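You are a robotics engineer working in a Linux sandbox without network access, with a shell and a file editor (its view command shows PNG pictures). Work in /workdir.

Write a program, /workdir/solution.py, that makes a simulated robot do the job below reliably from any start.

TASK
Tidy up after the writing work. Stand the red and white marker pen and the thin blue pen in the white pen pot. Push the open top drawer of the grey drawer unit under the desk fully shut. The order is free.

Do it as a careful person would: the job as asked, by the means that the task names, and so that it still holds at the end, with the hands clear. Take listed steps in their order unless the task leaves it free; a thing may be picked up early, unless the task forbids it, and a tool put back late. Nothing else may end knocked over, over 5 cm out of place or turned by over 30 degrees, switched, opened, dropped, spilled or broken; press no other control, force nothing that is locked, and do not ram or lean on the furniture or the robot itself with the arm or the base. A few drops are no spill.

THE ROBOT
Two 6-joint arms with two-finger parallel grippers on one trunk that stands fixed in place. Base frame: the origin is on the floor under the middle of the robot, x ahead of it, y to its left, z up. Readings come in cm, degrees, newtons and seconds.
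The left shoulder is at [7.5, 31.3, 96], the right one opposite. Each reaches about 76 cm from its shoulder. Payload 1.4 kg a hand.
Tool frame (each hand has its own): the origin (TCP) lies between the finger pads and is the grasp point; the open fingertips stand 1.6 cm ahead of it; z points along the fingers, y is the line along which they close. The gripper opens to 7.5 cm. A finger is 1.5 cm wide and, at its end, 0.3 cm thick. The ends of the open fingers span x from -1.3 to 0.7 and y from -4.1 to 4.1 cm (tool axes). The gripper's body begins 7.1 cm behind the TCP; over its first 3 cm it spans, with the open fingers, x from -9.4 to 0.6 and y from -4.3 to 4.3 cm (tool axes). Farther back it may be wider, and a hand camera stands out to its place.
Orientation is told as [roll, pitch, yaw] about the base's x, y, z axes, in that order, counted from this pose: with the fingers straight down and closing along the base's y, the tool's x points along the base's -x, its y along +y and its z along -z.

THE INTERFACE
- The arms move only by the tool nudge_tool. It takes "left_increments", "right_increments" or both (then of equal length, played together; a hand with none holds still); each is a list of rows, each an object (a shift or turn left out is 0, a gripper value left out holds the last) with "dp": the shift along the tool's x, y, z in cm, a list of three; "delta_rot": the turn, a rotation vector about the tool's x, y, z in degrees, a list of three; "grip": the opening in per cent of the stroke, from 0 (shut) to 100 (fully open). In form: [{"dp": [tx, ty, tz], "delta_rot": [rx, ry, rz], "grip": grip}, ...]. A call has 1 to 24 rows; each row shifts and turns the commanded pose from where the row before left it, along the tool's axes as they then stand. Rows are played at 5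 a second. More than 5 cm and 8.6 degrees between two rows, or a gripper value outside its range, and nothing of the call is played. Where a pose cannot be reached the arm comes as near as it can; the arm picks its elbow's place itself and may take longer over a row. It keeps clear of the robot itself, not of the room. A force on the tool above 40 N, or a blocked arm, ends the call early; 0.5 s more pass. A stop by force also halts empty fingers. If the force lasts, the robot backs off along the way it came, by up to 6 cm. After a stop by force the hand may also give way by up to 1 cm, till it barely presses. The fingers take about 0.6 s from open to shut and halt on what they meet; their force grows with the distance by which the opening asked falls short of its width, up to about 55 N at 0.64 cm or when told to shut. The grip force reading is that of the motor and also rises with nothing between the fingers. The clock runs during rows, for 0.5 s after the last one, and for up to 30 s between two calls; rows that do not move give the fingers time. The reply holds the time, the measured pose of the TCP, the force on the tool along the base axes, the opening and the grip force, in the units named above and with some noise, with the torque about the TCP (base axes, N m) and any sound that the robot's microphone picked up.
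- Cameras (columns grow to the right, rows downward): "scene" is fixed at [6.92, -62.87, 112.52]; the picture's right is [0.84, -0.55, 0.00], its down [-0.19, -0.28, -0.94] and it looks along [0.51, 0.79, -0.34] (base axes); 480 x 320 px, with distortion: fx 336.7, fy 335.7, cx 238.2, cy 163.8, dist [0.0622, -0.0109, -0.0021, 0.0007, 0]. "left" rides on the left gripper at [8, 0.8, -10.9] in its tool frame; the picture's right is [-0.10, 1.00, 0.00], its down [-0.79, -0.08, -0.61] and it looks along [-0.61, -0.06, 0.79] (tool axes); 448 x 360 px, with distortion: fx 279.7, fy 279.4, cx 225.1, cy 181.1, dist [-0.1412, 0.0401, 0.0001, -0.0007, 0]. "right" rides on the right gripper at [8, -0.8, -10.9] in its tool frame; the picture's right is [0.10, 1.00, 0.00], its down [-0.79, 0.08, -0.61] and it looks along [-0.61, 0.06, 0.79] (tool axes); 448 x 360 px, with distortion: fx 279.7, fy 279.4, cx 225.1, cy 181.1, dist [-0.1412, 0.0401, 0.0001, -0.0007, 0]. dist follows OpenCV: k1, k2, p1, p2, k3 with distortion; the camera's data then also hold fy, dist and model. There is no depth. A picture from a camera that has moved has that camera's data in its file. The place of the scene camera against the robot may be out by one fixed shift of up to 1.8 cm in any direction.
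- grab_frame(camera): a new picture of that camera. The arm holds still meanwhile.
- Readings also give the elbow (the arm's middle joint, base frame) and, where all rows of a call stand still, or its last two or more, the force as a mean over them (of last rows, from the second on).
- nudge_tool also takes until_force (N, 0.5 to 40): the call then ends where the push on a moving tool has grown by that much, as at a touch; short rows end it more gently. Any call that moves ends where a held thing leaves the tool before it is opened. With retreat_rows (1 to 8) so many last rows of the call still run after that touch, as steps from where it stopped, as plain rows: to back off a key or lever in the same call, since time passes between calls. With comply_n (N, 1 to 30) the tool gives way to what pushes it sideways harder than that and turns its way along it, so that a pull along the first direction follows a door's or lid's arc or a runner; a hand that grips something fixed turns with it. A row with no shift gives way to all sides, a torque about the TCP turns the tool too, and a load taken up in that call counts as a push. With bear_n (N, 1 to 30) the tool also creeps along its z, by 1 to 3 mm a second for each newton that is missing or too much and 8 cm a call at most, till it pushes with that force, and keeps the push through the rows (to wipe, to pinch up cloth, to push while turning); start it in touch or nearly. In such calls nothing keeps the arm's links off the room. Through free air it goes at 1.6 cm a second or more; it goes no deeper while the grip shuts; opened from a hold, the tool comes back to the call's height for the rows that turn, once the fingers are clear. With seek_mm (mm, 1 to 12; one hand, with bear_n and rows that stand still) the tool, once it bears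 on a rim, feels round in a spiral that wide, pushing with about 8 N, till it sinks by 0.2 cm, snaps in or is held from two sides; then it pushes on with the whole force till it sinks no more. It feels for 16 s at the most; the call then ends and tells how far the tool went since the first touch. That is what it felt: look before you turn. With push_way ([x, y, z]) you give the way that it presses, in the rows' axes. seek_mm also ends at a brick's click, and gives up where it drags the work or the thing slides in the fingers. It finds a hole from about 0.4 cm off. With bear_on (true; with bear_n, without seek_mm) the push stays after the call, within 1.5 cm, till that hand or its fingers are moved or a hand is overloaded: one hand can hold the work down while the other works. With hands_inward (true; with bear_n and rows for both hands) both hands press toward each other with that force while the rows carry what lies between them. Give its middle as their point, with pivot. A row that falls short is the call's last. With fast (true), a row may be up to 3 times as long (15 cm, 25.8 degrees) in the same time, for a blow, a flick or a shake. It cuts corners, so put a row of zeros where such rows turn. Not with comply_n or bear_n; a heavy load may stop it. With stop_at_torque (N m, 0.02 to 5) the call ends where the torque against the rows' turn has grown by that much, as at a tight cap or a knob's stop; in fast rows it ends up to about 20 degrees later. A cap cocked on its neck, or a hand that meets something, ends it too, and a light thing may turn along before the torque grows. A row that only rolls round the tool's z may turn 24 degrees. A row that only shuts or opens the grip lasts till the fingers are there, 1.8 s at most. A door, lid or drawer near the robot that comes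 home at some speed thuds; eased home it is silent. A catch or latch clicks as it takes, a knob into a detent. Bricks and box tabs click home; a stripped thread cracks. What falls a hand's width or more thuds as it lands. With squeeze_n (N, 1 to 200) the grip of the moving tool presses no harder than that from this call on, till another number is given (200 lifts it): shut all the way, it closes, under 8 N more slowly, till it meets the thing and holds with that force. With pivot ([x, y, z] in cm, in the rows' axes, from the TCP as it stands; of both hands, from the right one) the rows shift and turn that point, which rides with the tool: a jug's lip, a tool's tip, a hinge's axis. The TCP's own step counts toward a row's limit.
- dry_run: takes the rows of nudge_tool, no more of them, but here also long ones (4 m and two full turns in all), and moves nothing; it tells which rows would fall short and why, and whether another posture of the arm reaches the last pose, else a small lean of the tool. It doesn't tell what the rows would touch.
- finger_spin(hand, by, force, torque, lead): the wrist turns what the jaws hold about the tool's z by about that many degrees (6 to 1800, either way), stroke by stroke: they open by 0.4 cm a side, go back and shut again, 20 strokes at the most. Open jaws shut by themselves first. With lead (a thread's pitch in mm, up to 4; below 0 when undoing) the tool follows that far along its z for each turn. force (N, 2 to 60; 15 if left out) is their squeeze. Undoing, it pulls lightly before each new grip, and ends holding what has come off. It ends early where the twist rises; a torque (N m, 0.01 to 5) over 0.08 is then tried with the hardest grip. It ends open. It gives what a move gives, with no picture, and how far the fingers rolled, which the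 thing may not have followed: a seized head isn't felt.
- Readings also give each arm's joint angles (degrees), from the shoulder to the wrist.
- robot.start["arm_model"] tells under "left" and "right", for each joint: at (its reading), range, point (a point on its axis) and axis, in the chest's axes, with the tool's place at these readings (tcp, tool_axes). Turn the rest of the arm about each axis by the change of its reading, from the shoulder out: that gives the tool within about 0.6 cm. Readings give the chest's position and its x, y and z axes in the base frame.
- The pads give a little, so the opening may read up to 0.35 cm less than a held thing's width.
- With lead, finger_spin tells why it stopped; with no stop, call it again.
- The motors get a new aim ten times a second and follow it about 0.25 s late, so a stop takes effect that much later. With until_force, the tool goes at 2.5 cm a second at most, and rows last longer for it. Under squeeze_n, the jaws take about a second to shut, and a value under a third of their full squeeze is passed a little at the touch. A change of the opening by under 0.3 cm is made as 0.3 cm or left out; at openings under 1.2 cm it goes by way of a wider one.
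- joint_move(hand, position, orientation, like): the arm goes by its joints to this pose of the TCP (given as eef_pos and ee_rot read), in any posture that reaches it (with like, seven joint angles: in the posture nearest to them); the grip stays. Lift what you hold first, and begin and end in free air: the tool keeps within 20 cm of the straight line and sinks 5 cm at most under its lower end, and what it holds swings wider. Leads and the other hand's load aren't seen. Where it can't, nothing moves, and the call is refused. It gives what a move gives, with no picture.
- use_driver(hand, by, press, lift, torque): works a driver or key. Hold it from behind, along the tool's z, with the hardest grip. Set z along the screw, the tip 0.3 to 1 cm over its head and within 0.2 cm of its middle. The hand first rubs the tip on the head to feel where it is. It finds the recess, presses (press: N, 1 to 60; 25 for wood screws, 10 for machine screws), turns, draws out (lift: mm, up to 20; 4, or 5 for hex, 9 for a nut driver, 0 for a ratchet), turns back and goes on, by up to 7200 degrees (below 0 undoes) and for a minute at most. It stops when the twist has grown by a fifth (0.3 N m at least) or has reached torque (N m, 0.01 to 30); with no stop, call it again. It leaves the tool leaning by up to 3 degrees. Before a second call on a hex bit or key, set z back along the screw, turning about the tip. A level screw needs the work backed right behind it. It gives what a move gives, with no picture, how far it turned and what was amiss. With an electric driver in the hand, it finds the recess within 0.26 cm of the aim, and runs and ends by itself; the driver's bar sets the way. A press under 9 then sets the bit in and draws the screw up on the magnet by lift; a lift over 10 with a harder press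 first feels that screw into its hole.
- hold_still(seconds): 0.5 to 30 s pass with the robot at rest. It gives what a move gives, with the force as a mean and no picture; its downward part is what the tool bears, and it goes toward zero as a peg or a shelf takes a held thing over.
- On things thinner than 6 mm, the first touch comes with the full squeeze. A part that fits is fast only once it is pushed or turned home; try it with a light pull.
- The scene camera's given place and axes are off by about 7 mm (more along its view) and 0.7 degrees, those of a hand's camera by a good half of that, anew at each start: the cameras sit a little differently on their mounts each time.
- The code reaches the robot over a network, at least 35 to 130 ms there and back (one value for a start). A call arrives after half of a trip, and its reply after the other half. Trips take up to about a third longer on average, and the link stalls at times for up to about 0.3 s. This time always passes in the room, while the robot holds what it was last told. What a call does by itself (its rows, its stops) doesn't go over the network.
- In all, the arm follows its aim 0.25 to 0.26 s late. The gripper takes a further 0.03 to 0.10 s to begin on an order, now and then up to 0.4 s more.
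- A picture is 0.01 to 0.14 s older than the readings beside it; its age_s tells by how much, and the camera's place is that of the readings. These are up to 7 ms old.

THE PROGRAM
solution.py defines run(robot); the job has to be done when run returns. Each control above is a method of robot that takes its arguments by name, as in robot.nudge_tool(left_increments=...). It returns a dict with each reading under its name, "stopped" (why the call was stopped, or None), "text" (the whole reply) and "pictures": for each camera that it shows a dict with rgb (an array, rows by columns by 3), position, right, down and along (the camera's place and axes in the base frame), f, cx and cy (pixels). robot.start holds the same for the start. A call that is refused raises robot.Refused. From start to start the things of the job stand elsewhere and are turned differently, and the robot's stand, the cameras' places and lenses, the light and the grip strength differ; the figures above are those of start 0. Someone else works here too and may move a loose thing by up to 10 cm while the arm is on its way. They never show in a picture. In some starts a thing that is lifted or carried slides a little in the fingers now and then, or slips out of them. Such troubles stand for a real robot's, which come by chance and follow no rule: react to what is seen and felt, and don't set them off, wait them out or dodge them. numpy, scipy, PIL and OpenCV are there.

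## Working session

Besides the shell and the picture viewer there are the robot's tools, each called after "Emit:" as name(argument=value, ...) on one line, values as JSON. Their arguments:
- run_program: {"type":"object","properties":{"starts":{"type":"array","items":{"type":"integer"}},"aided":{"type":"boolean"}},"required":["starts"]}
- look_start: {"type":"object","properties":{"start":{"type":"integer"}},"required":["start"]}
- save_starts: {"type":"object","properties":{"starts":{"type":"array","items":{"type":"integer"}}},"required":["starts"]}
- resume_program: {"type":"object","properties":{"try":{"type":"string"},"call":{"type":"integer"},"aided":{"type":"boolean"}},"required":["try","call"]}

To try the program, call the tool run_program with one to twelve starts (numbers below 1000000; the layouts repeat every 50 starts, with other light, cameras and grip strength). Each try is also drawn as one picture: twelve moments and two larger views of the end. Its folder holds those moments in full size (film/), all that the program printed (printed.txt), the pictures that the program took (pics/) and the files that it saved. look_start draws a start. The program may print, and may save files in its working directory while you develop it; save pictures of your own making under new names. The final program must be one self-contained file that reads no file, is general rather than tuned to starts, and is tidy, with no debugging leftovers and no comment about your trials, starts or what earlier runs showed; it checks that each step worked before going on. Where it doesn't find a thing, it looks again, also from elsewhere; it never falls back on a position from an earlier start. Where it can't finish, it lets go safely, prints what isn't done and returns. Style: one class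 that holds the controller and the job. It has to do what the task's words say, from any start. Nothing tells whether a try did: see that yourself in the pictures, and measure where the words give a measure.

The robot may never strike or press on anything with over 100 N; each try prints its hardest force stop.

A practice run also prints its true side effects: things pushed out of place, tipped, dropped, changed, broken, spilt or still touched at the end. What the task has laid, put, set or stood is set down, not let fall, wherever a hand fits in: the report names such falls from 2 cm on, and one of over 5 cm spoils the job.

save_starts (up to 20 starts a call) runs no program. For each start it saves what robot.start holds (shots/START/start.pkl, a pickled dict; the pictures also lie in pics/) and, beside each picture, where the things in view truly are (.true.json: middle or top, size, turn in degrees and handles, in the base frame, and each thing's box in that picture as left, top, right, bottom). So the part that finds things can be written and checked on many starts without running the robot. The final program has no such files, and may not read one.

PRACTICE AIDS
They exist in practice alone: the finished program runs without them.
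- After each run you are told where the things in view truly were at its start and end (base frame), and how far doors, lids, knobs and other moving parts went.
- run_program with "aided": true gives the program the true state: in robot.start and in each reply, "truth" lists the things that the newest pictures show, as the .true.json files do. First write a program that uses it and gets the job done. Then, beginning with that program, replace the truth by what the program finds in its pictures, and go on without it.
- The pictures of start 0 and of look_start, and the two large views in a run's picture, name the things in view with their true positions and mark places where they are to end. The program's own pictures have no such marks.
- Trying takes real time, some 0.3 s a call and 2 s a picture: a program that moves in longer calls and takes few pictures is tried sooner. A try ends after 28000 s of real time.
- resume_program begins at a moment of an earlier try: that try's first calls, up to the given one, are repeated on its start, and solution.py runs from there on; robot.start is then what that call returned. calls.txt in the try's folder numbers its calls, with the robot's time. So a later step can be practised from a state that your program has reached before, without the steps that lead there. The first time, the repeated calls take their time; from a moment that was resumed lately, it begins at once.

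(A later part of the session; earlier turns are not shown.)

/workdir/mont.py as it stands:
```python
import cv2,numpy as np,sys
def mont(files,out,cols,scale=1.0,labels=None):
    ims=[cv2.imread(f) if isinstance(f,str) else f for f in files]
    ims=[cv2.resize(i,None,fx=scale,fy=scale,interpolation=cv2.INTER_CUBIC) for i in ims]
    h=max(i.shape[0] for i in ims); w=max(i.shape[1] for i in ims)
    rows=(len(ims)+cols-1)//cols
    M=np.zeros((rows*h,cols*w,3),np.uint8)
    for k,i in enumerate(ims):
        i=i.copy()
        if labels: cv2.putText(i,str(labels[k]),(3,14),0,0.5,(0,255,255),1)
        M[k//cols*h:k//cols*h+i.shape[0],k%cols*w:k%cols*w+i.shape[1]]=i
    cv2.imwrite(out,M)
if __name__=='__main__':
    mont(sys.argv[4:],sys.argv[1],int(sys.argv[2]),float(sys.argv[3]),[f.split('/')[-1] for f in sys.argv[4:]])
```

View /workdir/v/sc0.png

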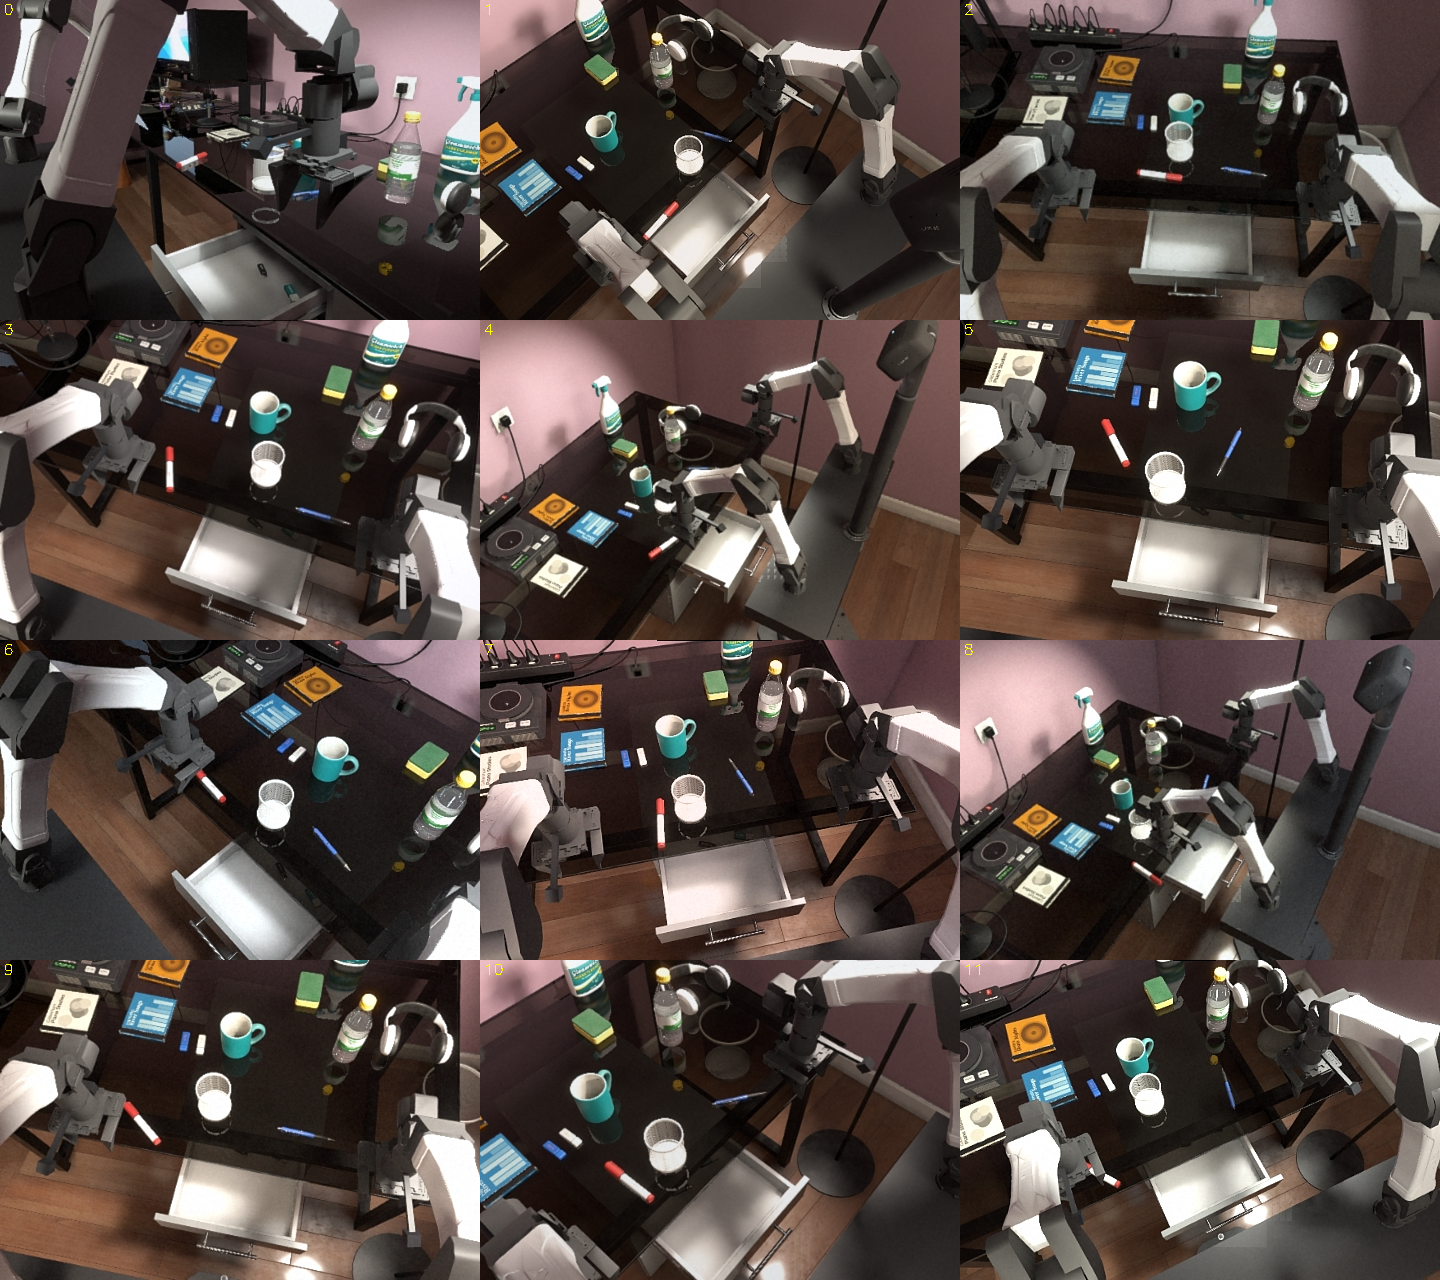

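```bash
cd /workdir; python3 -c "
from mont import *
mont([f'shots/{s}/pics/000_scene.png' for s in [16,20,26,28,32,36,34,29,30]],'v/sc2.png',3,1,[16,20,26,28,32,36,34,29,30])
mont([f'shots/{s}/pics/000_{c}.png' for s in [1,5,9] for c in ['left','right']],'v/h0.png',2,1.3)
mont([f'shots/5/pics/000_scene.png'],'v/one.png',1,3)
"
```

```text
(no output)
```

View /workdir/v/sc2.png

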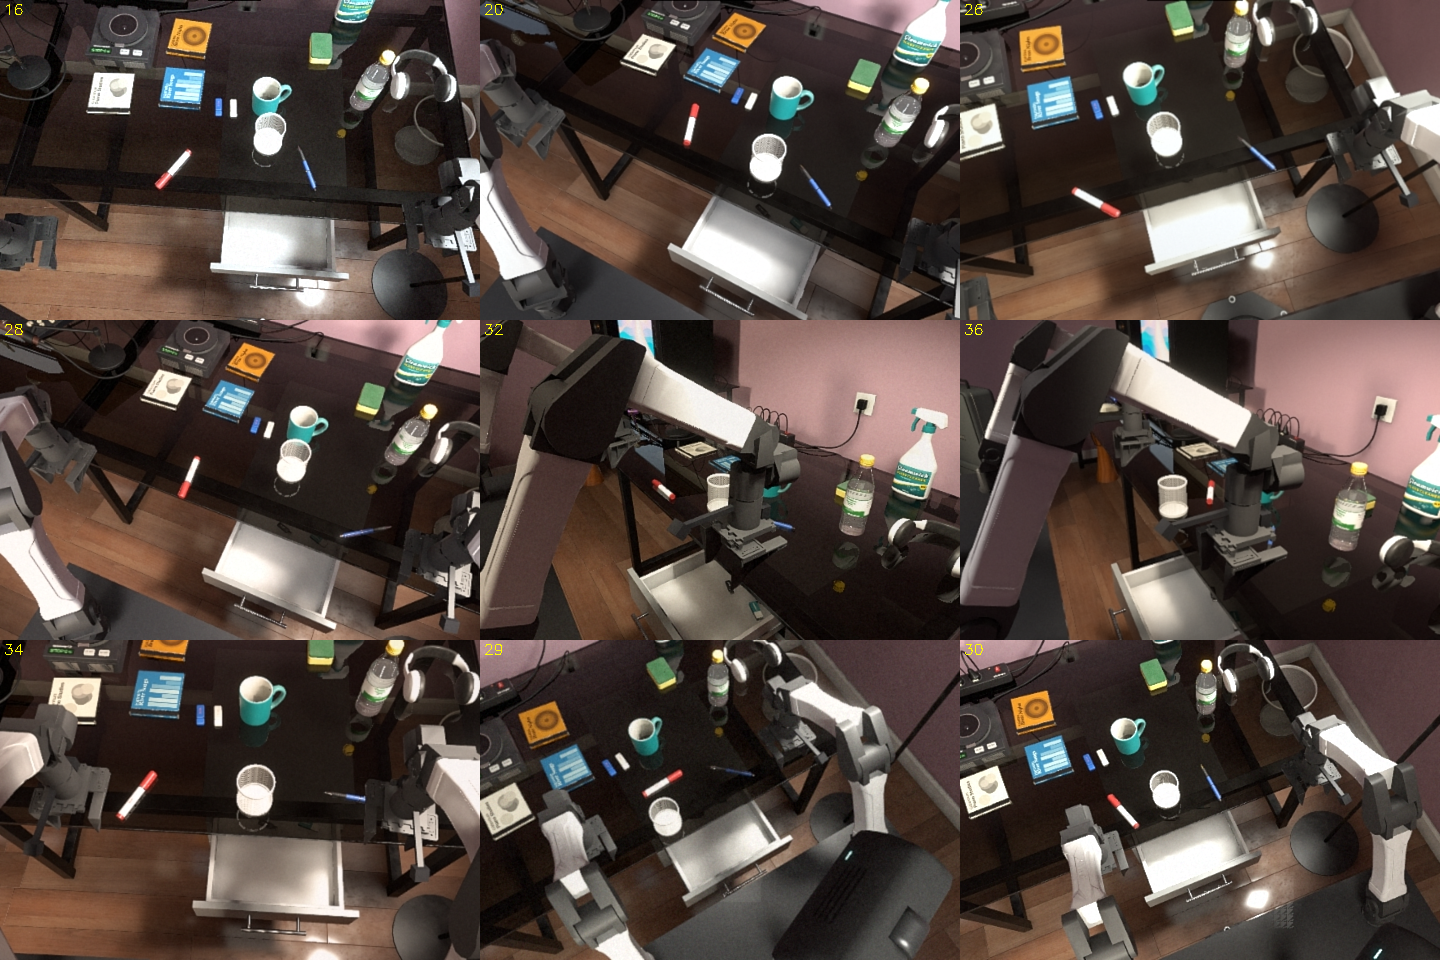

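View /workdir/v/h0.png

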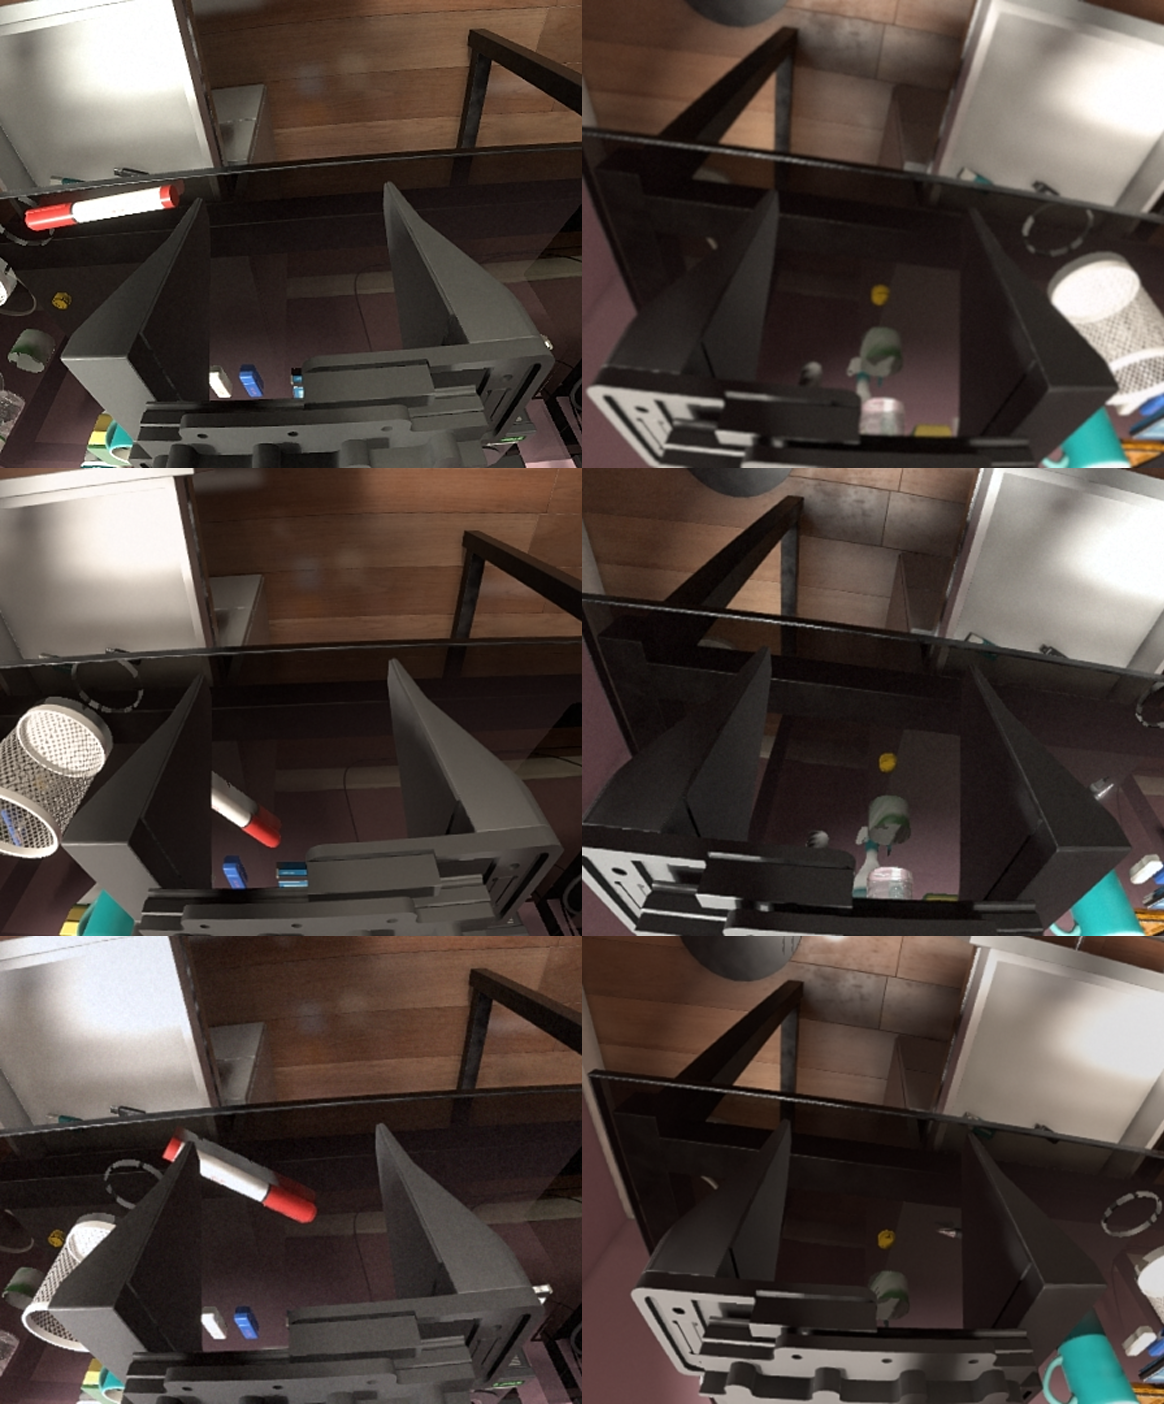

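View /workdir/v/one.png

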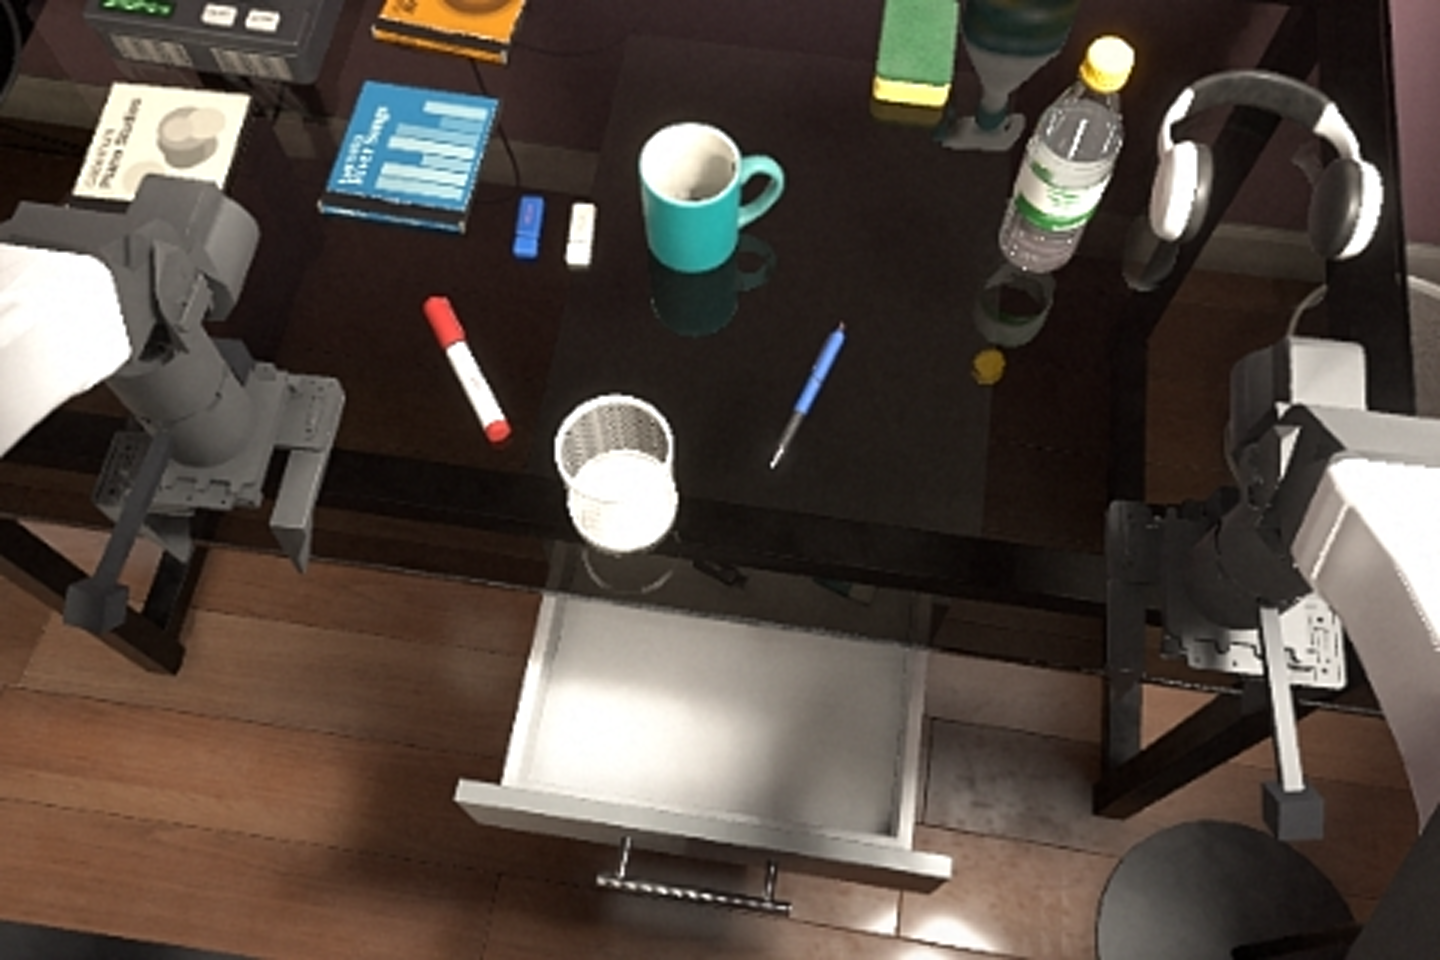

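```bash
cd /workdir; cat > util.py <<'E'
import numpy as np, cv2, json, pickle, os
from scipy.spatial.transform import Rotation as Rot
def load_start(s):
    d=pickle.load(open(f'shots/{s}/start.pkl','rb')); th={}
    for c in ['scene','left','right']:
        for t in json.load(open(f'shots/{s}/pics/000_{c}.true.json'))['things']: th.setdefault(t['name'],t)
    return d,th
def KD(p): return np.array([[p['f'],0,p['cx']],[0,p.get('fy',p['f']),p['cy']],[0,0,1.]]),np.array(p['dist'],float)
def camR(p):
    M=np.array([p['right'],p['down'],p['along']],float).T
    u,_,v=np.linalg.svd(M); return u@v
def proj(p,X):
    K,D=KD(p); Xc=(np.atleast_2d(X)-p['position'])@camR(p)
    return cv2.projectPoints(Xc.astype(float),np.zeros(3),np.zeros(3),K,D)[0][:,0]
def rays(p,uv):
    K,D=KD(p); n=cv2.undistortPointsIter(np.array(uv,float).reshape(-1,1,2),K,D,None,None,(3,50,1e-9))[:,0]
    r=np.c_[n,np.ones(len(n))]@camR(p).T; return r/np.linalg.norm(r,axis=1,keepdims=True)
def onplane(p,uv,z):
    r=rays(p,uv); return p['position']+r*((z-p['position'][2])/r[:,2])[:,None]
def ortho(p,z,xr,yr,res):
    xs=np.arange(xr[1],xr[0],-res); ys=np.arange(yr[1],yr[0],-res)
    X,Y=np.meshgrid(xs,ys,indexing='ij'); uv=proj(p,np.c_[X.ravel(),Y.ravel(),np.full(X.size,z)]).reshape(*X.shape,2).astype(np.float32)
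    return cv2.remap(p['rgb'],uv[...,0],uv[...,1],cv2.INTER_LINEAR)
def ends(t):
    a=np.radians(t['yaw']); d=np.array([np.cos(a),np.sin(a),0])*t['size'][0]/2
    return np.array([np.array(t['centre'])-d,np.array(t['centre'])+d])
def circ(c,r,z,n=40):
    a=np.linspace(0,2*np.pi,n); return np.c_[c[0]+r*np.cos(a),c[1]+r*np.sin(a),np.full(n,z)]
def draw(p,th,sc=2):
    im=cv2.resize(p['rgb'][...,::-1],None,fx=sc,fy=sc,interpolation=cv2.INTER_CUBIC)
    def pl(X,col): 
        if ((X-p['position'])@np.array(p['along'])).min()>2: cv2.polylines(im,[np.int32((proj(p,X)+.5)*sc)],False,col,1)
    for n in ['marker pen','pen']:
        if n in th: pl(ends(th[n]),(0,255,0))
    c=th['pen pot']['centre']; pl(circ(c,4,76),(0,255,0)); pl(circ(c,4,85.8),(0,255,255))
    return im
E
python3 -c "
from util import *; from mont import *
ims=[]
for s in [1,5,9,12,13,14]:
    d,th=load_start(s)
    for c in ['scene','left','right']: ims.append(draw(d['pictures'][c],th,1))
mont(ims[:9],'v/a.png',3,1.2)
d,th=load_start(5);p=d['pictures']['scene']
print(np.round(onplane(p,np.array([[457,783],[950,857],[457,797],[950,872]])/3-.33,57),1))
print('desk edge',np.round(onplane(p,np.array([[310,566],[930,645]])/3-.33,76),1))
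"
```

```text
[[ 32.   20.3  57. ]
 [ 32.6 -21.7  57. ]
 [ 30.8  20.   57. ]
 [ 31.4 -21.8  57. ]]
desk edge [[ 43.1  30.7  76. ]
 [ 44.4 -16.1  76. ]]
```

View /workdir/v/a.png

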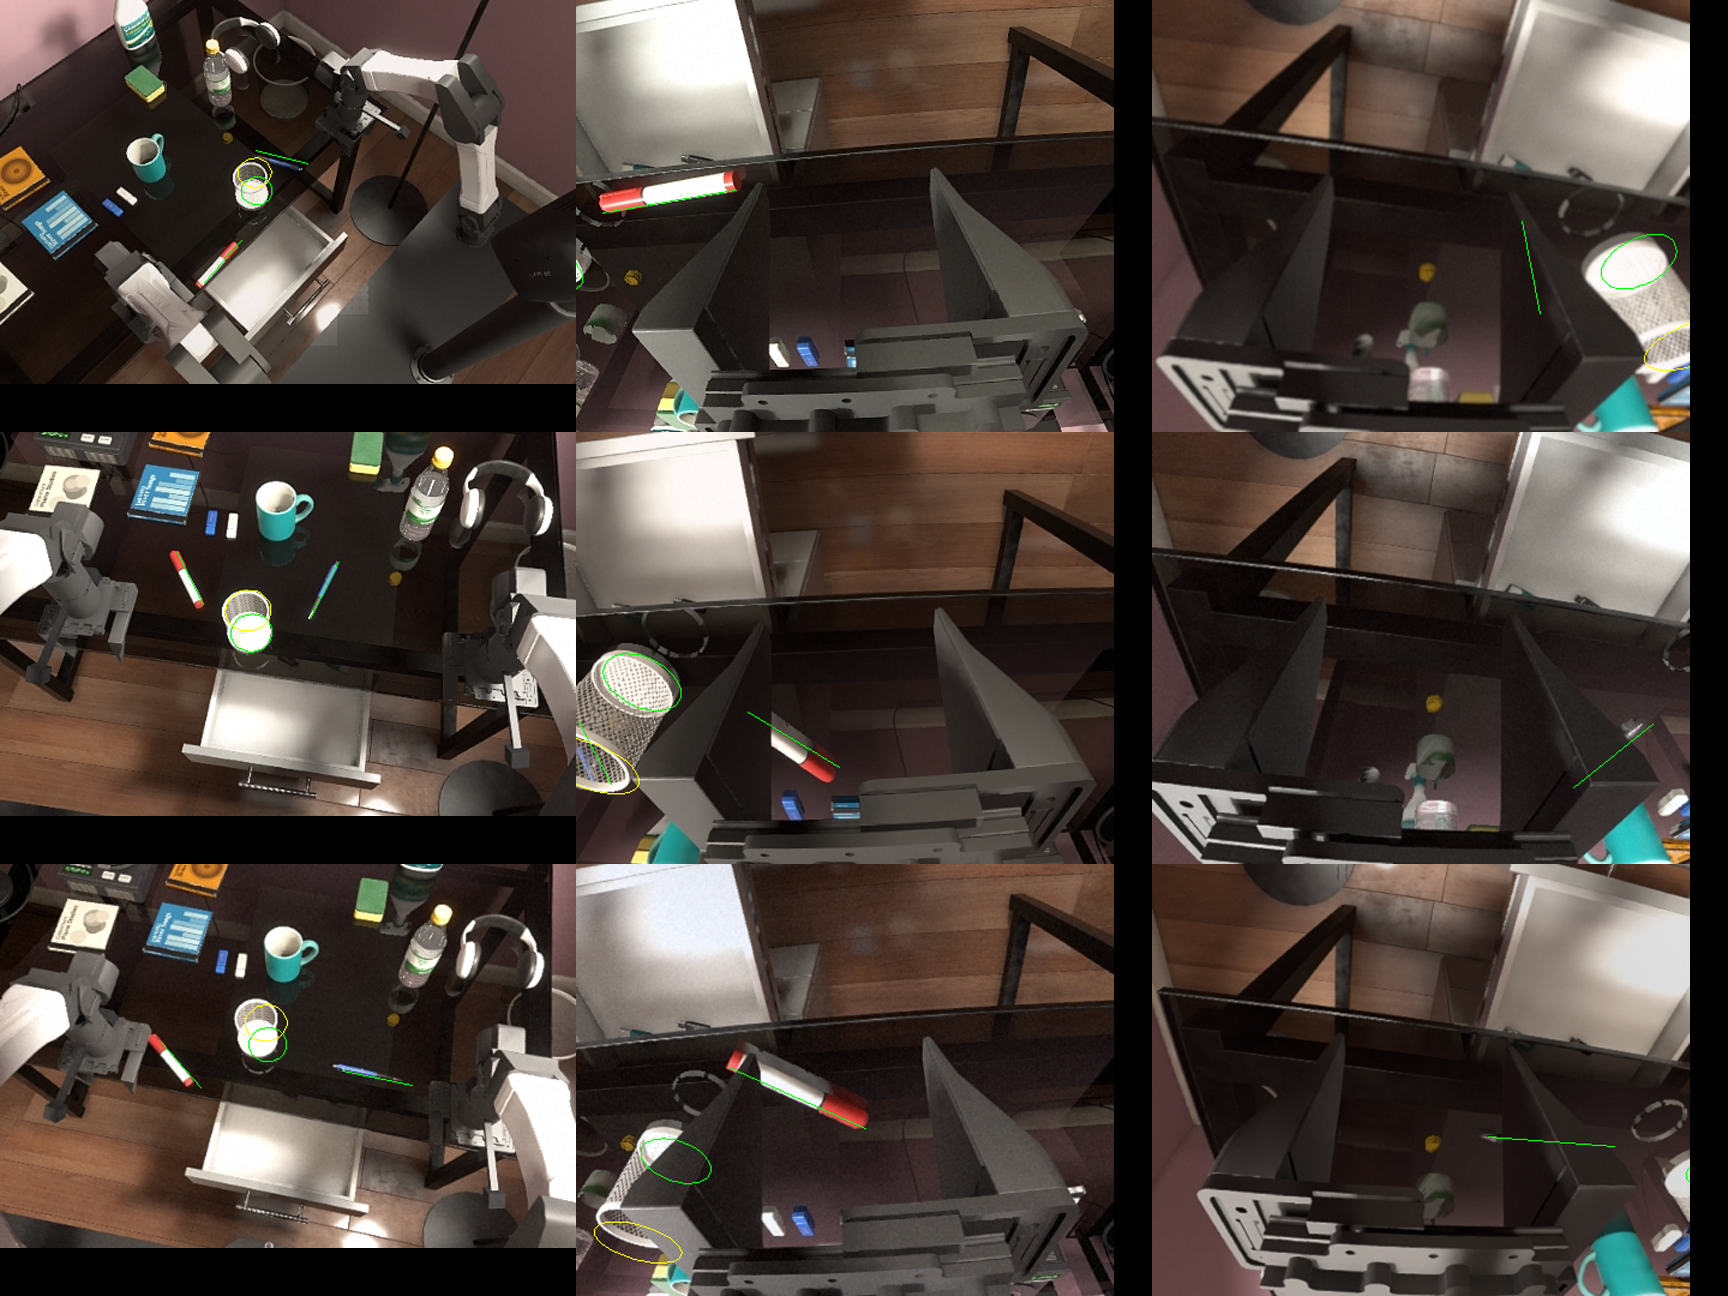

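```bash
cd /workdir; cat > explib.py <<'E'
import numpy as np, pickle
from scipy.spatial.transform import Rotation as Rot
R0=np.diag([-1.,1,-1])
def rpy(r,p,y): return Rot.from_euler('xyz',[r,p,y],degrees=True).as_matrix()@R0
class X:
    def __init__(s,robot):
        s.r=robot; s.last=robot.start; s.log=[]; s.cmd={h:s.pose(h) for h in ('left','right')}
    def pose(s,h): return np.array(s.last[h+'_eef_pos']),rpy(*s.last[h+'_ee_rot'])
    def rows(s,h,p,R,step=4.,ang=8.,n=None):
        p0,Q=s.cmd[h]; p=np.array(p,float); w=Rot.from_matrix(Q.T@R).as_rotvec()
        n=n or max(1,int(np.ceil(max(np.linalg.norm(p-p0)/step,np.degrees(np.linalg.norm(w))/ang))))
        out=[]
        for i in range(n):
            Ri=Q@Rot.from_rotvec(w*i/n).as_matrix()
            out.append({'dp':(Ri.T@(p-p0)/n).tolist(),'delta_rot':np.degrees(w/n).tolist()})
        return out
    def go(s,h,p,R,grip=None,step=4.,n=None,tag='',**kw):
        rows=s.rows(h,p,R,step,n=n)
        if grip is not None: rows[0]['grip']=grip
        for i in range(0,len(rows),24):
            s.last=s.r.nudge_tool(**{h+'_increments':rows[i:i+24]},**kw)
            if s.last['stopped']: break
        s.cmd[h]=(np.array(p,float),R); s.rep(h,tag)
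        if s.last['stopped']: s.cmd[h]=s.pose(h)
    def rep(s,h,tag=''):
        p,R=s.pose(h); c,Q=s.cmd[h]
        print(f"{tag} {h} t={s.last['clock']} p={p} err={np.round(p-c,2)} rerr={np.round(np.degrees(Rot.from_matrix(R@Q.T).as_rotvec()),1)} F={s.last[h+'_contact_force']} gap={s.last[h+'_finger_gap']} gf={s.last[h+'_gripper_force']} q={s.last[h+'_joint angles']} stop={s.last['stopped']} pics={list(s.last.get('pictures',{}))}")
    def snap(s,c,tag=''):
        r=s.r.grab_frame(camera=c); s.log.append((tag,c,r,dict(s.last,pictures=None))); return r
    def save(s): pickle.dump(s.log,open('log.pkl','wb'))
E
cat > e1.py <<'E'
def run(robot):
    x=X(robot)
    x.go('right',[40,-30,100],rpy(0,0,0),tag='up'); print(x.last['text']); print(list(x.last.keys()))
    r=x.snap('right'); print(list(r.keys())); print(r['text'])
    for i in range(3): x.go('right',*x.cmd['right'],tag='still')
    x.go('left',[40,30,100],rpy(0,0,0),tag='up'); x.snap('left')
    x.go('right',[50,-15,103],rpy(0,-20,15),tag='a'); x.snap('right'); x.snap('scene')
    x.go('right',[58,-10,103],rpy(0,-20,15),tag='b'); x.snap('right')
    x.go('right',[58,-10,95],rpy(0,-30,15),tag='c'); x.snap('right')
    x.go('right',[50,-15,103],rpy(0,-20,15),tag='a'); x.snap('right')
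    x.go('right',[50,-15,103],rpy(0,-20,15),grip=0,n=4,tag='shut'); x.snap('right')
    x.go('right',[50,-15,103],rpy(0,-20,15),grip=25,n=4,tag='25'); x.snap('right')
    x.go('right',[50,-15,103],rpy(0,-20,15),grip=50,n=4,tag='50'); x.snap('right')
    x.go('right',[50,-15,103],rpy(0,-20,15),grip=100,n=4,tag='100')
    x.go('left',[50,20,103],rpy(0,-20,-15),tag='a'); x.snap('left')
    x.go('left',[58,15,103],rpy(0,-20,-15),tag='b'); x.snap('left')
    x.go('left',[45,25,103],rpy(0,-10,-15),tag='c'); x.snap('left')
    x.go('left',[40,25,103],rpy(0,-30,-85),tag='side'); x.snap('left'); x.snap('scene')
    x.go('right',[42,-8,96],rpy(0,0,0),tag='model'); x.snap('left'); x.snap('scene')
    x.go('right',[42,-8,96],rpy(0,0,80),tag='model'); x.snap('left'); x.snap('scene')
    x.go('right',[55,-5,100],rpy(0,-65,20),tag='ins'); x.snap('left'); x.snap('scene'); x.snap('right')
    x.go('right',[40,-30,100],rpy(0,0,0),tag='up')
    x.go('left',[40,30,100],rpy(0,0,0),tag='up')
    print(robot.dry_run(right_increments=x.rows('right',[70,-10,77],rpy(0,0,0),n=3))['text'])
    x.save()
E
cat explib.py e1.py > solution.py
```

```text
(no output)
```

Emit:
run_program(starts=[5], aided=true)

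```text
start 5: the program ran to its end; ended at 38 s after 45 calls; force stops 0; side effects: none; picture: runs/003_start5/film.png
truly, at the start (base frame, cm): marker pen middle [61.7, 22.4, 76.9], turned 36.0 degrees; pen pot middle [52.2, 8.0, 80.9], turned -166.0 degrees; pen middle [63.6, -4.8, 76.5], turned 163.0 degrees; top drawer unit drawer middle [51.3, -1.0, 50.3], slid to 28.0 (shut 0.0, open 45.5); bench video light middle [36.0, -64.6, 99.7], turned -36.0 degrees; memory stick cap middle [73.9, 20.3, 76.5], turned -85.0 degrees; memory stick cap middle [73.9, 15.8, 76.5], turned -85.0 degrees; memory stick middle [76.2, 20.5, 76.5], turned -85.0 degrees; memory stick middle [76.2, 16.0, 76.5], turned -85.0 degrees; water bottle middle [81.0, -22.0, 86.6], turned -90.0 degrees; lid middle [81.0, -22.0, 97.0], turned -90.0 degrees; cd case middle [82.0, 32.0, 76.5], turned -91.0 degrees; cd case lid middle [82.7, 32.0, 76.9], turned to -0.0 degrees (shut 0.0, open 175.0)
truly, at the end (base frame, cm): marker pen middle [61.7, 22.4, 76.9], turned 36.0 degrees; pen pot middle [52.2, 8.0, 80.9], turned -166.0 degrees; pen middle [63.6, -4.8, 76.5], turned 163.0 degrees; top drawer unit drawer middle [51.3, -1.0, 50.3], slid to 28.0 (shut 0.0, open 45.5); bench video light middle [36.0, -64.6, 99.7], turned -36.0 degrees
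truly, parts that move: top drawer unit drawer slides from 0 (shut) to 455 (open) mm: 280 at the start, 280 to 280 on the way, 280 at the end; cd case lid turns from 0 (shut) to 175 (open) degrees: -0 at the start, -0 to -0 on the way, -0 at the end
.32 -0.51] rerr=[-0.3 -0.1 -0. ] F=[-0.1, 0.6, -1.9] gap=0.0 gf=40.7 q=[16.2, 17.4, 0.0, 74.0, 68.6, 90.6, 1.0] stop=None pics=[]
25 right t=14.0 p=[ 43.07 -19.27 102.49] err=[-6.93 -4.27 -0.51] rerr=[ 0.  -0.   0.1] F=[2.0, 1.4, 1.1] gap=1.89 gf=0.0 q=[16.2, 17.4, 0.0, 74.0, 68.6, 90.4, 1.0] stop=None pics=[]
50 right t=15.8 p=[ 43.07 -19.27 102.5 ] err=[-6.93 -4.27 -0.5 ] rerr=[ 0.  -0.   0.1] F=[2.3, 0.6, 0.3] gap=3.71 gf=0.0 q=[16.2, 17.4, 0.0, 74.0, 68.6, 90.4, 1.0] stop=None pics=[]
100 right t=17.5 p=[ 43.07 -19.27 102.5 ] err=[-6.93 -4.27 -0.5 ] rerr=[ 0.  -0.   0.1] F=[1.8, 0.7, 0.4] gap=7.49 gf=0.0 q=[16.2, 17.4, 0.0, 74.0, 68.6, 90.4, 1.0] stop=None pics=[]
a left t=18.9 p=[ 50.09  20.44 103.42] err=[0.09 0.44 0.42] rerr=[ 0.2 -0.5  0.7] F=[-9.8, 3.4, -5.4] gap=7.49 gf=0.0 q=[12.3, 36.9, 0.0, 42.7, 80.0, 89.5, -2.0] stop=None pics=[]
b left t=19.8 p=[ 54.03  18.9  104.12] err=[-3.97  3.9   1.12] rerr=[-1.3 -6.3  0.1] F=[-8.5, 1.7, -5.5] gap=7.49 gf=0.1 q=[13.0, 47.2, 0.0, 23.7, 82.7, 89.5, -1.8] stop=None pics=[]
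c left t=21.5 p=[ 38.95  28.83 102.95] err=[-6.05  3.83 -0.05] rerr=[ 0.  -0.2  0. ] F=[7.6, -1.7, 4.5] gap=7.49 gf=0.1 q=[2.6, 14.2, 0.0, 76.2, 79.5, 87.9, -12.2] stop=None pics=[]
side left t=24.3 p=[ 33.67  28.88 102.86] err=[-6.33  3.88 -0.14] rerr=[0.4 0.  0. ] F=[-3.2, -2.9, -3.1] gap=7.49 gf=0.1 q=[-6.8, 1.7, 0.0, 91.8, 87.5, 60.4, -92.0] stop=None pics=[]
model right t=25.9 p=[ 35.24 -12.42  96.37] err=[-6.76 -4.42  0.37] rerr=[ 0.6 -1.4  0. ] F=[-1.8, -0.8, 0.2] gap=7.49 gf=0.1 q=[27.6, 22.4, 0.0, 81.0, 75.0, 90.1, 27.6] stop=None pics=[]
model right t=29.0 p=[ 35.06 -12.49  95.69] err=[-6.94 -4.49 -0.31] rerr=[-0.3  0.3 -0.5] F=[4.7, 2.3, 0.7] gap=7.49 gf=0.1 q=[36.2, 22.1, 0.0, 83.4, 74.8, 90.1, -43.3] stop=None pics=[]
ins right t=32.0 p=[ 48.08  -9.52 100.32] err=[-6.92 -4.52  0.32] rerr=[ 0.3 -0.4  0.3] F=[4.2, 1.6, 2.2] gap=7.49 gf=0.1 q=[28.2, 2.1, 0.0, 120.4, -7.8, 97.1, 3.4] stop=None pics=[]
up right t=34.8 p=[ 32.75 -34.32  99.58] err=[-7.25 -4.32 -0.42] rerr=[ 0.2 -0.5 -0.2] F=[-5.4, 1.6, -3.9] gap=7.49 gf=0.0 q=[-8.1, 8.9, 0.0, 91.3, 79.3, 89.8, -7.9] stop=None pics=[]
up left t=37.8 p=[33.71 33.58 99.81] err=[-6.29  3.58 -0.19] rerr=[-0.2 -0.5 -0.7] F=[-2.5, -0.5, -1.2] gap=7.49 gf=0.0 q=[-6.4, 10.8, 0.0, 88.5, 80.1, 89.7, -7.1] stop=None pics=[]
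right hand would fall short: row 3 (row 3: joint 4 at its end (1 is at the shoulder); short by 13.9 cm and 0.0 degrees; no clear posture reaches the last pose from here)
```

```bash
cd /workdir; ls runs/003_start5 runs/003_start5/pics | tr '\n' ' '; head -c 5000 runs/003_start5/printed.txt; head -20 runs/003_start5/calls.txt | cut -c1-200; python3 mont.py v/a.png 4 1 runs/003_start5/pics/0*.png
```

```text
runs/003_start5: calls.txt film film.png log.pkl pics printed.txt solution.py  runs/003_start5/pics: 000_left.json 000_left.png 000_right.json 000_right.png 000_scene.json 000_scene.png 002_right.json 002_right.png 007_left.json 007_left.png 010_right.json 010_right.png 011_scene.json 011_scene.png 013_right.json 013_right.png 015_right.json 015_right.png 017_right.json 017_right.png 020_right.json 020_right.png 022_right.json 022_right.png 024_right.json 024_right.png 028_left.json 028_left.png 030_left.json 030_left.png 032_left.json 032_left.png 035_left.json 035_left.png 036_scene.json 036_scene.png 038_left.json 038_left.png 039_scene.json 039_scene.png 041_left.json 041_left.png 042_scene.json 042_scene.png 044_left.json 044_left.png 045_scene.json 045_scene.png 046_right.json 046_right.png up right t=1.2 p=[ 39.9  -29.99  99.75] err=[-0.1   0.01 -0.25] rerr=[-0.3  0.8  0.3] F=[-4.7, -0.9, -3.5] gap=7.49 gf=0.0 q=[0.2, 26.4, 0.0, 68.1, 86.3, 90.3, -0.1] stop=None pics=[]
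clock: 1.2
left_eef_pos: [39.88, 30.1, 88.49]
left_ee_rot: [0.3, -0.4, -0.4]
left_contact_force: [-0.4, -1.0, -0.4]
left_torque: [0.01, 0.02, 0.01]
left_finger_gap: 7.49
left_gripper_force: 0.1
left_joint angles: [0.0, 26.7, 0.0, 93.2, 59.7, 90.3, -0.4]
left_elbow: [19.88, 30.02, 119.59]
right_eef_pos: [39.9, -29.99, 99.75]
right_ee_rot: [-0.3, 0.8, 0.3]
right_contact_force: [-4.7, -0.9, -3.5]
right_torque: [-0.04, -0.05, 0.08]
right_finger_gap: 7.49
right_gripper_force: 0.0
right_joint angles: [0.2, 26.4, 0.0, 68.1, 86.3, 90.3, -0.1]
right_elbow: [19.69, -30.0, 119.6]
right joints allow a turn about the tool's z of: [120.0, -120.0]
chest position: [0.0, 0.0, 96.02]
chest axes: [[1.0, 0.0, 0.0], [0.0, 1.0, 0.0], [0.0, 0.0, 1.0]]
['stopped', 'text', 'clock', 'left_eef_pos', 'left_ee_rot', 'left_contact_force', 'left_torque', 'left_finger_gap', 'left_gripper_force', 'left_joint angles', 'left_elbow', 'right_eef_pos', 'right_ee_rot', 'right_contact_force', 'right_torque', 'right_finger_gap', 'right_gripper_force', 'right_joint angles', 'right_elbow', "right joints allow a turn about the tool's z of", 'chest position', 'chest axes', 'truth', 'pictures']
['stopped', 'text', 'taken', 'truth', 'pictures']
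taken
still right t=2.1 p=[ 39.91 -30.    99.78] err=[-0.09  0.   -0.22] rerr=[-0.3  0.7  0.3] F=[-1.1, -0.4, -1.3] gap=7.49 gf=0.1 q=[0.2, 26.4, 0.0, 68.1, 86.3, 90.3, -0.1] stop=None pics=[]
still right t=2.9 p=[ 39.92 -30.    99.78] err=[-0.08  0.   -0.22] rerr=[-0.3  0.7  0.3] F=[-1.3, -0.2, -2.3] gap=7.49 gf=0.0 q=[0.2, 26.3, 0.0, 68.1, 86.3, 90.3, -0.1] stop=None pics=[]
still right t=3.7 p=[ 39.92 -29.99  99.79] err=[-0.08  0.01 -0.21] rerr=[-0.3  0.7  0.3] F=[-1.7, -0.2, -2.4] gap=7.49 gf=0.0 q=[0.2, 26.3, 0.0, 68.0, 86.3, 90.3, -0.1] stop=None pics=[]
up left t=5.0 p=[ 40.    30.18 100.11] err=[0.   0.18 0.11] rerr=[ 0.1 -0.2 -0.1] F=[-4.0, -1.0, -2.9] gap=7.49 gf=0.0 q=[-0.2, 25.8, 0.0, 68.0, 86.1, 90.1, -0.3] stop=None pics=[]
a right t=6.7 p=[ 49.52 -14.96 103.37] err=[-0.48  0.04  0.37] rerr=[ 0.1 -0.2  0.3] F=[-6.2, -2.8, -2.1] gap=7.49 gf=0.1 q=[19.2, 41.7, 0.0, 34.3, 83.8, 91.4, 3.7] stop=None pics=[]
b right t=7.7 p=[ 50.52 -14.42 102.01] err=[-7.48 -4.42 -0.99] rerr=[-0.6  1.5  0.2] F=[4.7, 0.2, 1.8] gap=7.49 gf=0.1 q=[19.4, 50.8, 0.0, 20.7, 90.2, 91.5, 3.9] stop=None pics=[]
c right t=8.8 p=[ 50.96 -14.    94.5 ] err=[-7.04 -4.   -0.5 ] rerr=[ 0.5 -0.5  0. ] F=[3.7, 1.0, -0.2] gap=7.49 gf=0.1 q=[20.0, 27.4, 0.0, 80.9, 41.2, 92.3, 4.4] stop=None pics=[]
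a right t=10.4 p=[ 43.08 -19.28 102.49] err=[-6.92 -4.28 -0.51] rerr=[-0.3 -0.1 -0.2] F=[-1.7, 0.5, -2.8] gap=7.49 gf=0.0 q=[16.3, 17.4, 0.0, 74.0, 68.6, 90.8, 1.3] stop=None pics=[]
shut right t=12.3 p=[ 43.09 -19.32 102.49] err=[-6.91 -4.32 -0.51] rerr=[-0.3 -0.1 -0. ] F=[-0.1, 0.6, -1.9] gap=0.0 gf=40.7 q=[16.2, 17.4, 0.0, 74.0, 68.6, 90.6, 1.0] stop=None pics=[]
25 right t=14.0 p=[ 43.07 -19.27 102.49] err=[-6.93 -4.27 -0.51] rerr=[ 0.  -0.   0.1] F=[2.0, 1.4, 1.1] gap=1.89 gf=0.0 q=[16.2, 17.4, 0.0, 74.0, 68.6, 90.4, 1.0] stop=None pics=[]
50 right t=15.8 p=[ 43.07 -19.27 102.5 ] err=[-6.93 -4.27 -0.5 ] rerr=[ 0.  -0.   0.1] F=[2.3, 0.6, 0.3] gap=3.71 gf=0.0 q=[16.2, 17.4, 0.0, 74.0, 68.6, 90.4, 1.0] stop=None pics=[]
100 right t=17.5 p=[ 43.07 -19.27 102.5 ] err=[-6.93 -4.27 -0.5 ] rerr=[ 0.  -0.   0.1] F=[1.8, 0.7, 0.4] gap=7.49 gf=0.0 q=[16.2, 17.4, 0.0, 74.0, 68.6, 90.4, 1.0] stop=None pics=[]
a left t=18.9 p=[ 50.09  20.44 103.42] err=[0.09 0.44 0.42] rerr=[ 0.2 -0.5  0.7] F=[-9.8, 3.4, -5.4] gap=7.49 gf=0.0 q=[12.3, 36.9, 0.0, 42.7, 80.0, 89.5, -2.0] stop=None pics=[]
b left t=19.8 p=[ 54.03  18.9  104.12] err=[-3.97  3.9   1.12] rerr=[-1.3 -6.3  0.1] F=[-8.5, 1.7, -5.5] gap=7.49 gf=0.1 q=[13.0, 47.2, 0.0, 23.7, 82.7, 89.5, -1.8] stop=None pics=[]
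c left t=21.5 p=[ 38.95  28.83 102.95] err=[-6.05  3.83 -0.05] rerr=[ 0.  -0.2  0. ] F=[7.6, -1.7, 4.5] gap=7.49 gf=0.1 q=[2.6, 14.2, 0.0, 76.2, 79.5, 87.9, -12.2] stop=None pics=[]
side left t=24.3 p=[ 33.67  28.88 102.86] err=[-6.33  3.88 -0.14] rerr=[0.4 0.  0. ] F=[-3.2, -2.9, -3.1] gap=7.49 gf=0.1 q=[-6.8, 1.7, 0.0, 91.8, 87.5, 60.4, -92.0] stop=None pics=[]
model right t=25.9 p=[ 35.24 -12.42  96.37] err=[-6.76 -4.42  0.37] rerr=[ 0.6 -1.4  0. ] F=[-1.8, -0.8, 0.2] gap=7.49 gf=0.1 q=[27.6, 22.4, 0.0, 81.0, 75.0, 90.1, 27.6] stop=None pics=[]
model right t=29.0 p=[ 35.06 -12.49  95.69] err=[-6.94 -4.49 -0.31] rerr=[-0.3  0.3 -0.5] F=[4.7, 2.3, 0.7] gap=7.49 gf=0.1 q=[36.2, 22.1, 0.0, 83.4, 74.8, 90.1, -43.3] stop=None pics=[]
ins right t=32.0 p=[ 48.08  -9.52 100.32] err=[-6.92 -4.52  0.32] rerr=[ 0.3 -0.4  0.3] F=[4.2, 1.6, 2.2] gap=7.49 gf=0.1 q=[28.2, 2.1, 0.0, 120.4, -7.8, 97.1, 3.4] stop=None pics=[]
up right t=34.8 p=[ 32.75 -34.32  99.58] err=[-7.25 -4.32 -0.42] rerr=[ 0.2 -0.5 -0.2] F=[-5.4, 1.6, -31 1.2 s nudge_tool
2 1.3 s grab_frame
3 2.1 s nudge_tool
4 2.9 s nudge_tool
5 3.7 s nudge_tool
6 5.0 s nudge_tool
7 5.0 s grab_frame
8 6.7 s nudge_tool
9 6.8 s grab_frame
10 6.9 s grab_frame
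11 7.7 s nudge_tool
12 7.8 s grab_frame
13 8.8 s nudge_tool
14 9.0 s grab_frame
15 10.4 s nudge_tool
16 10.5 s grab_frame
17 12.3 s nudge_tool
18 12.4 s grab_frame
19 14.0 s nudge_tool
20 14.1 s grab_frame
```

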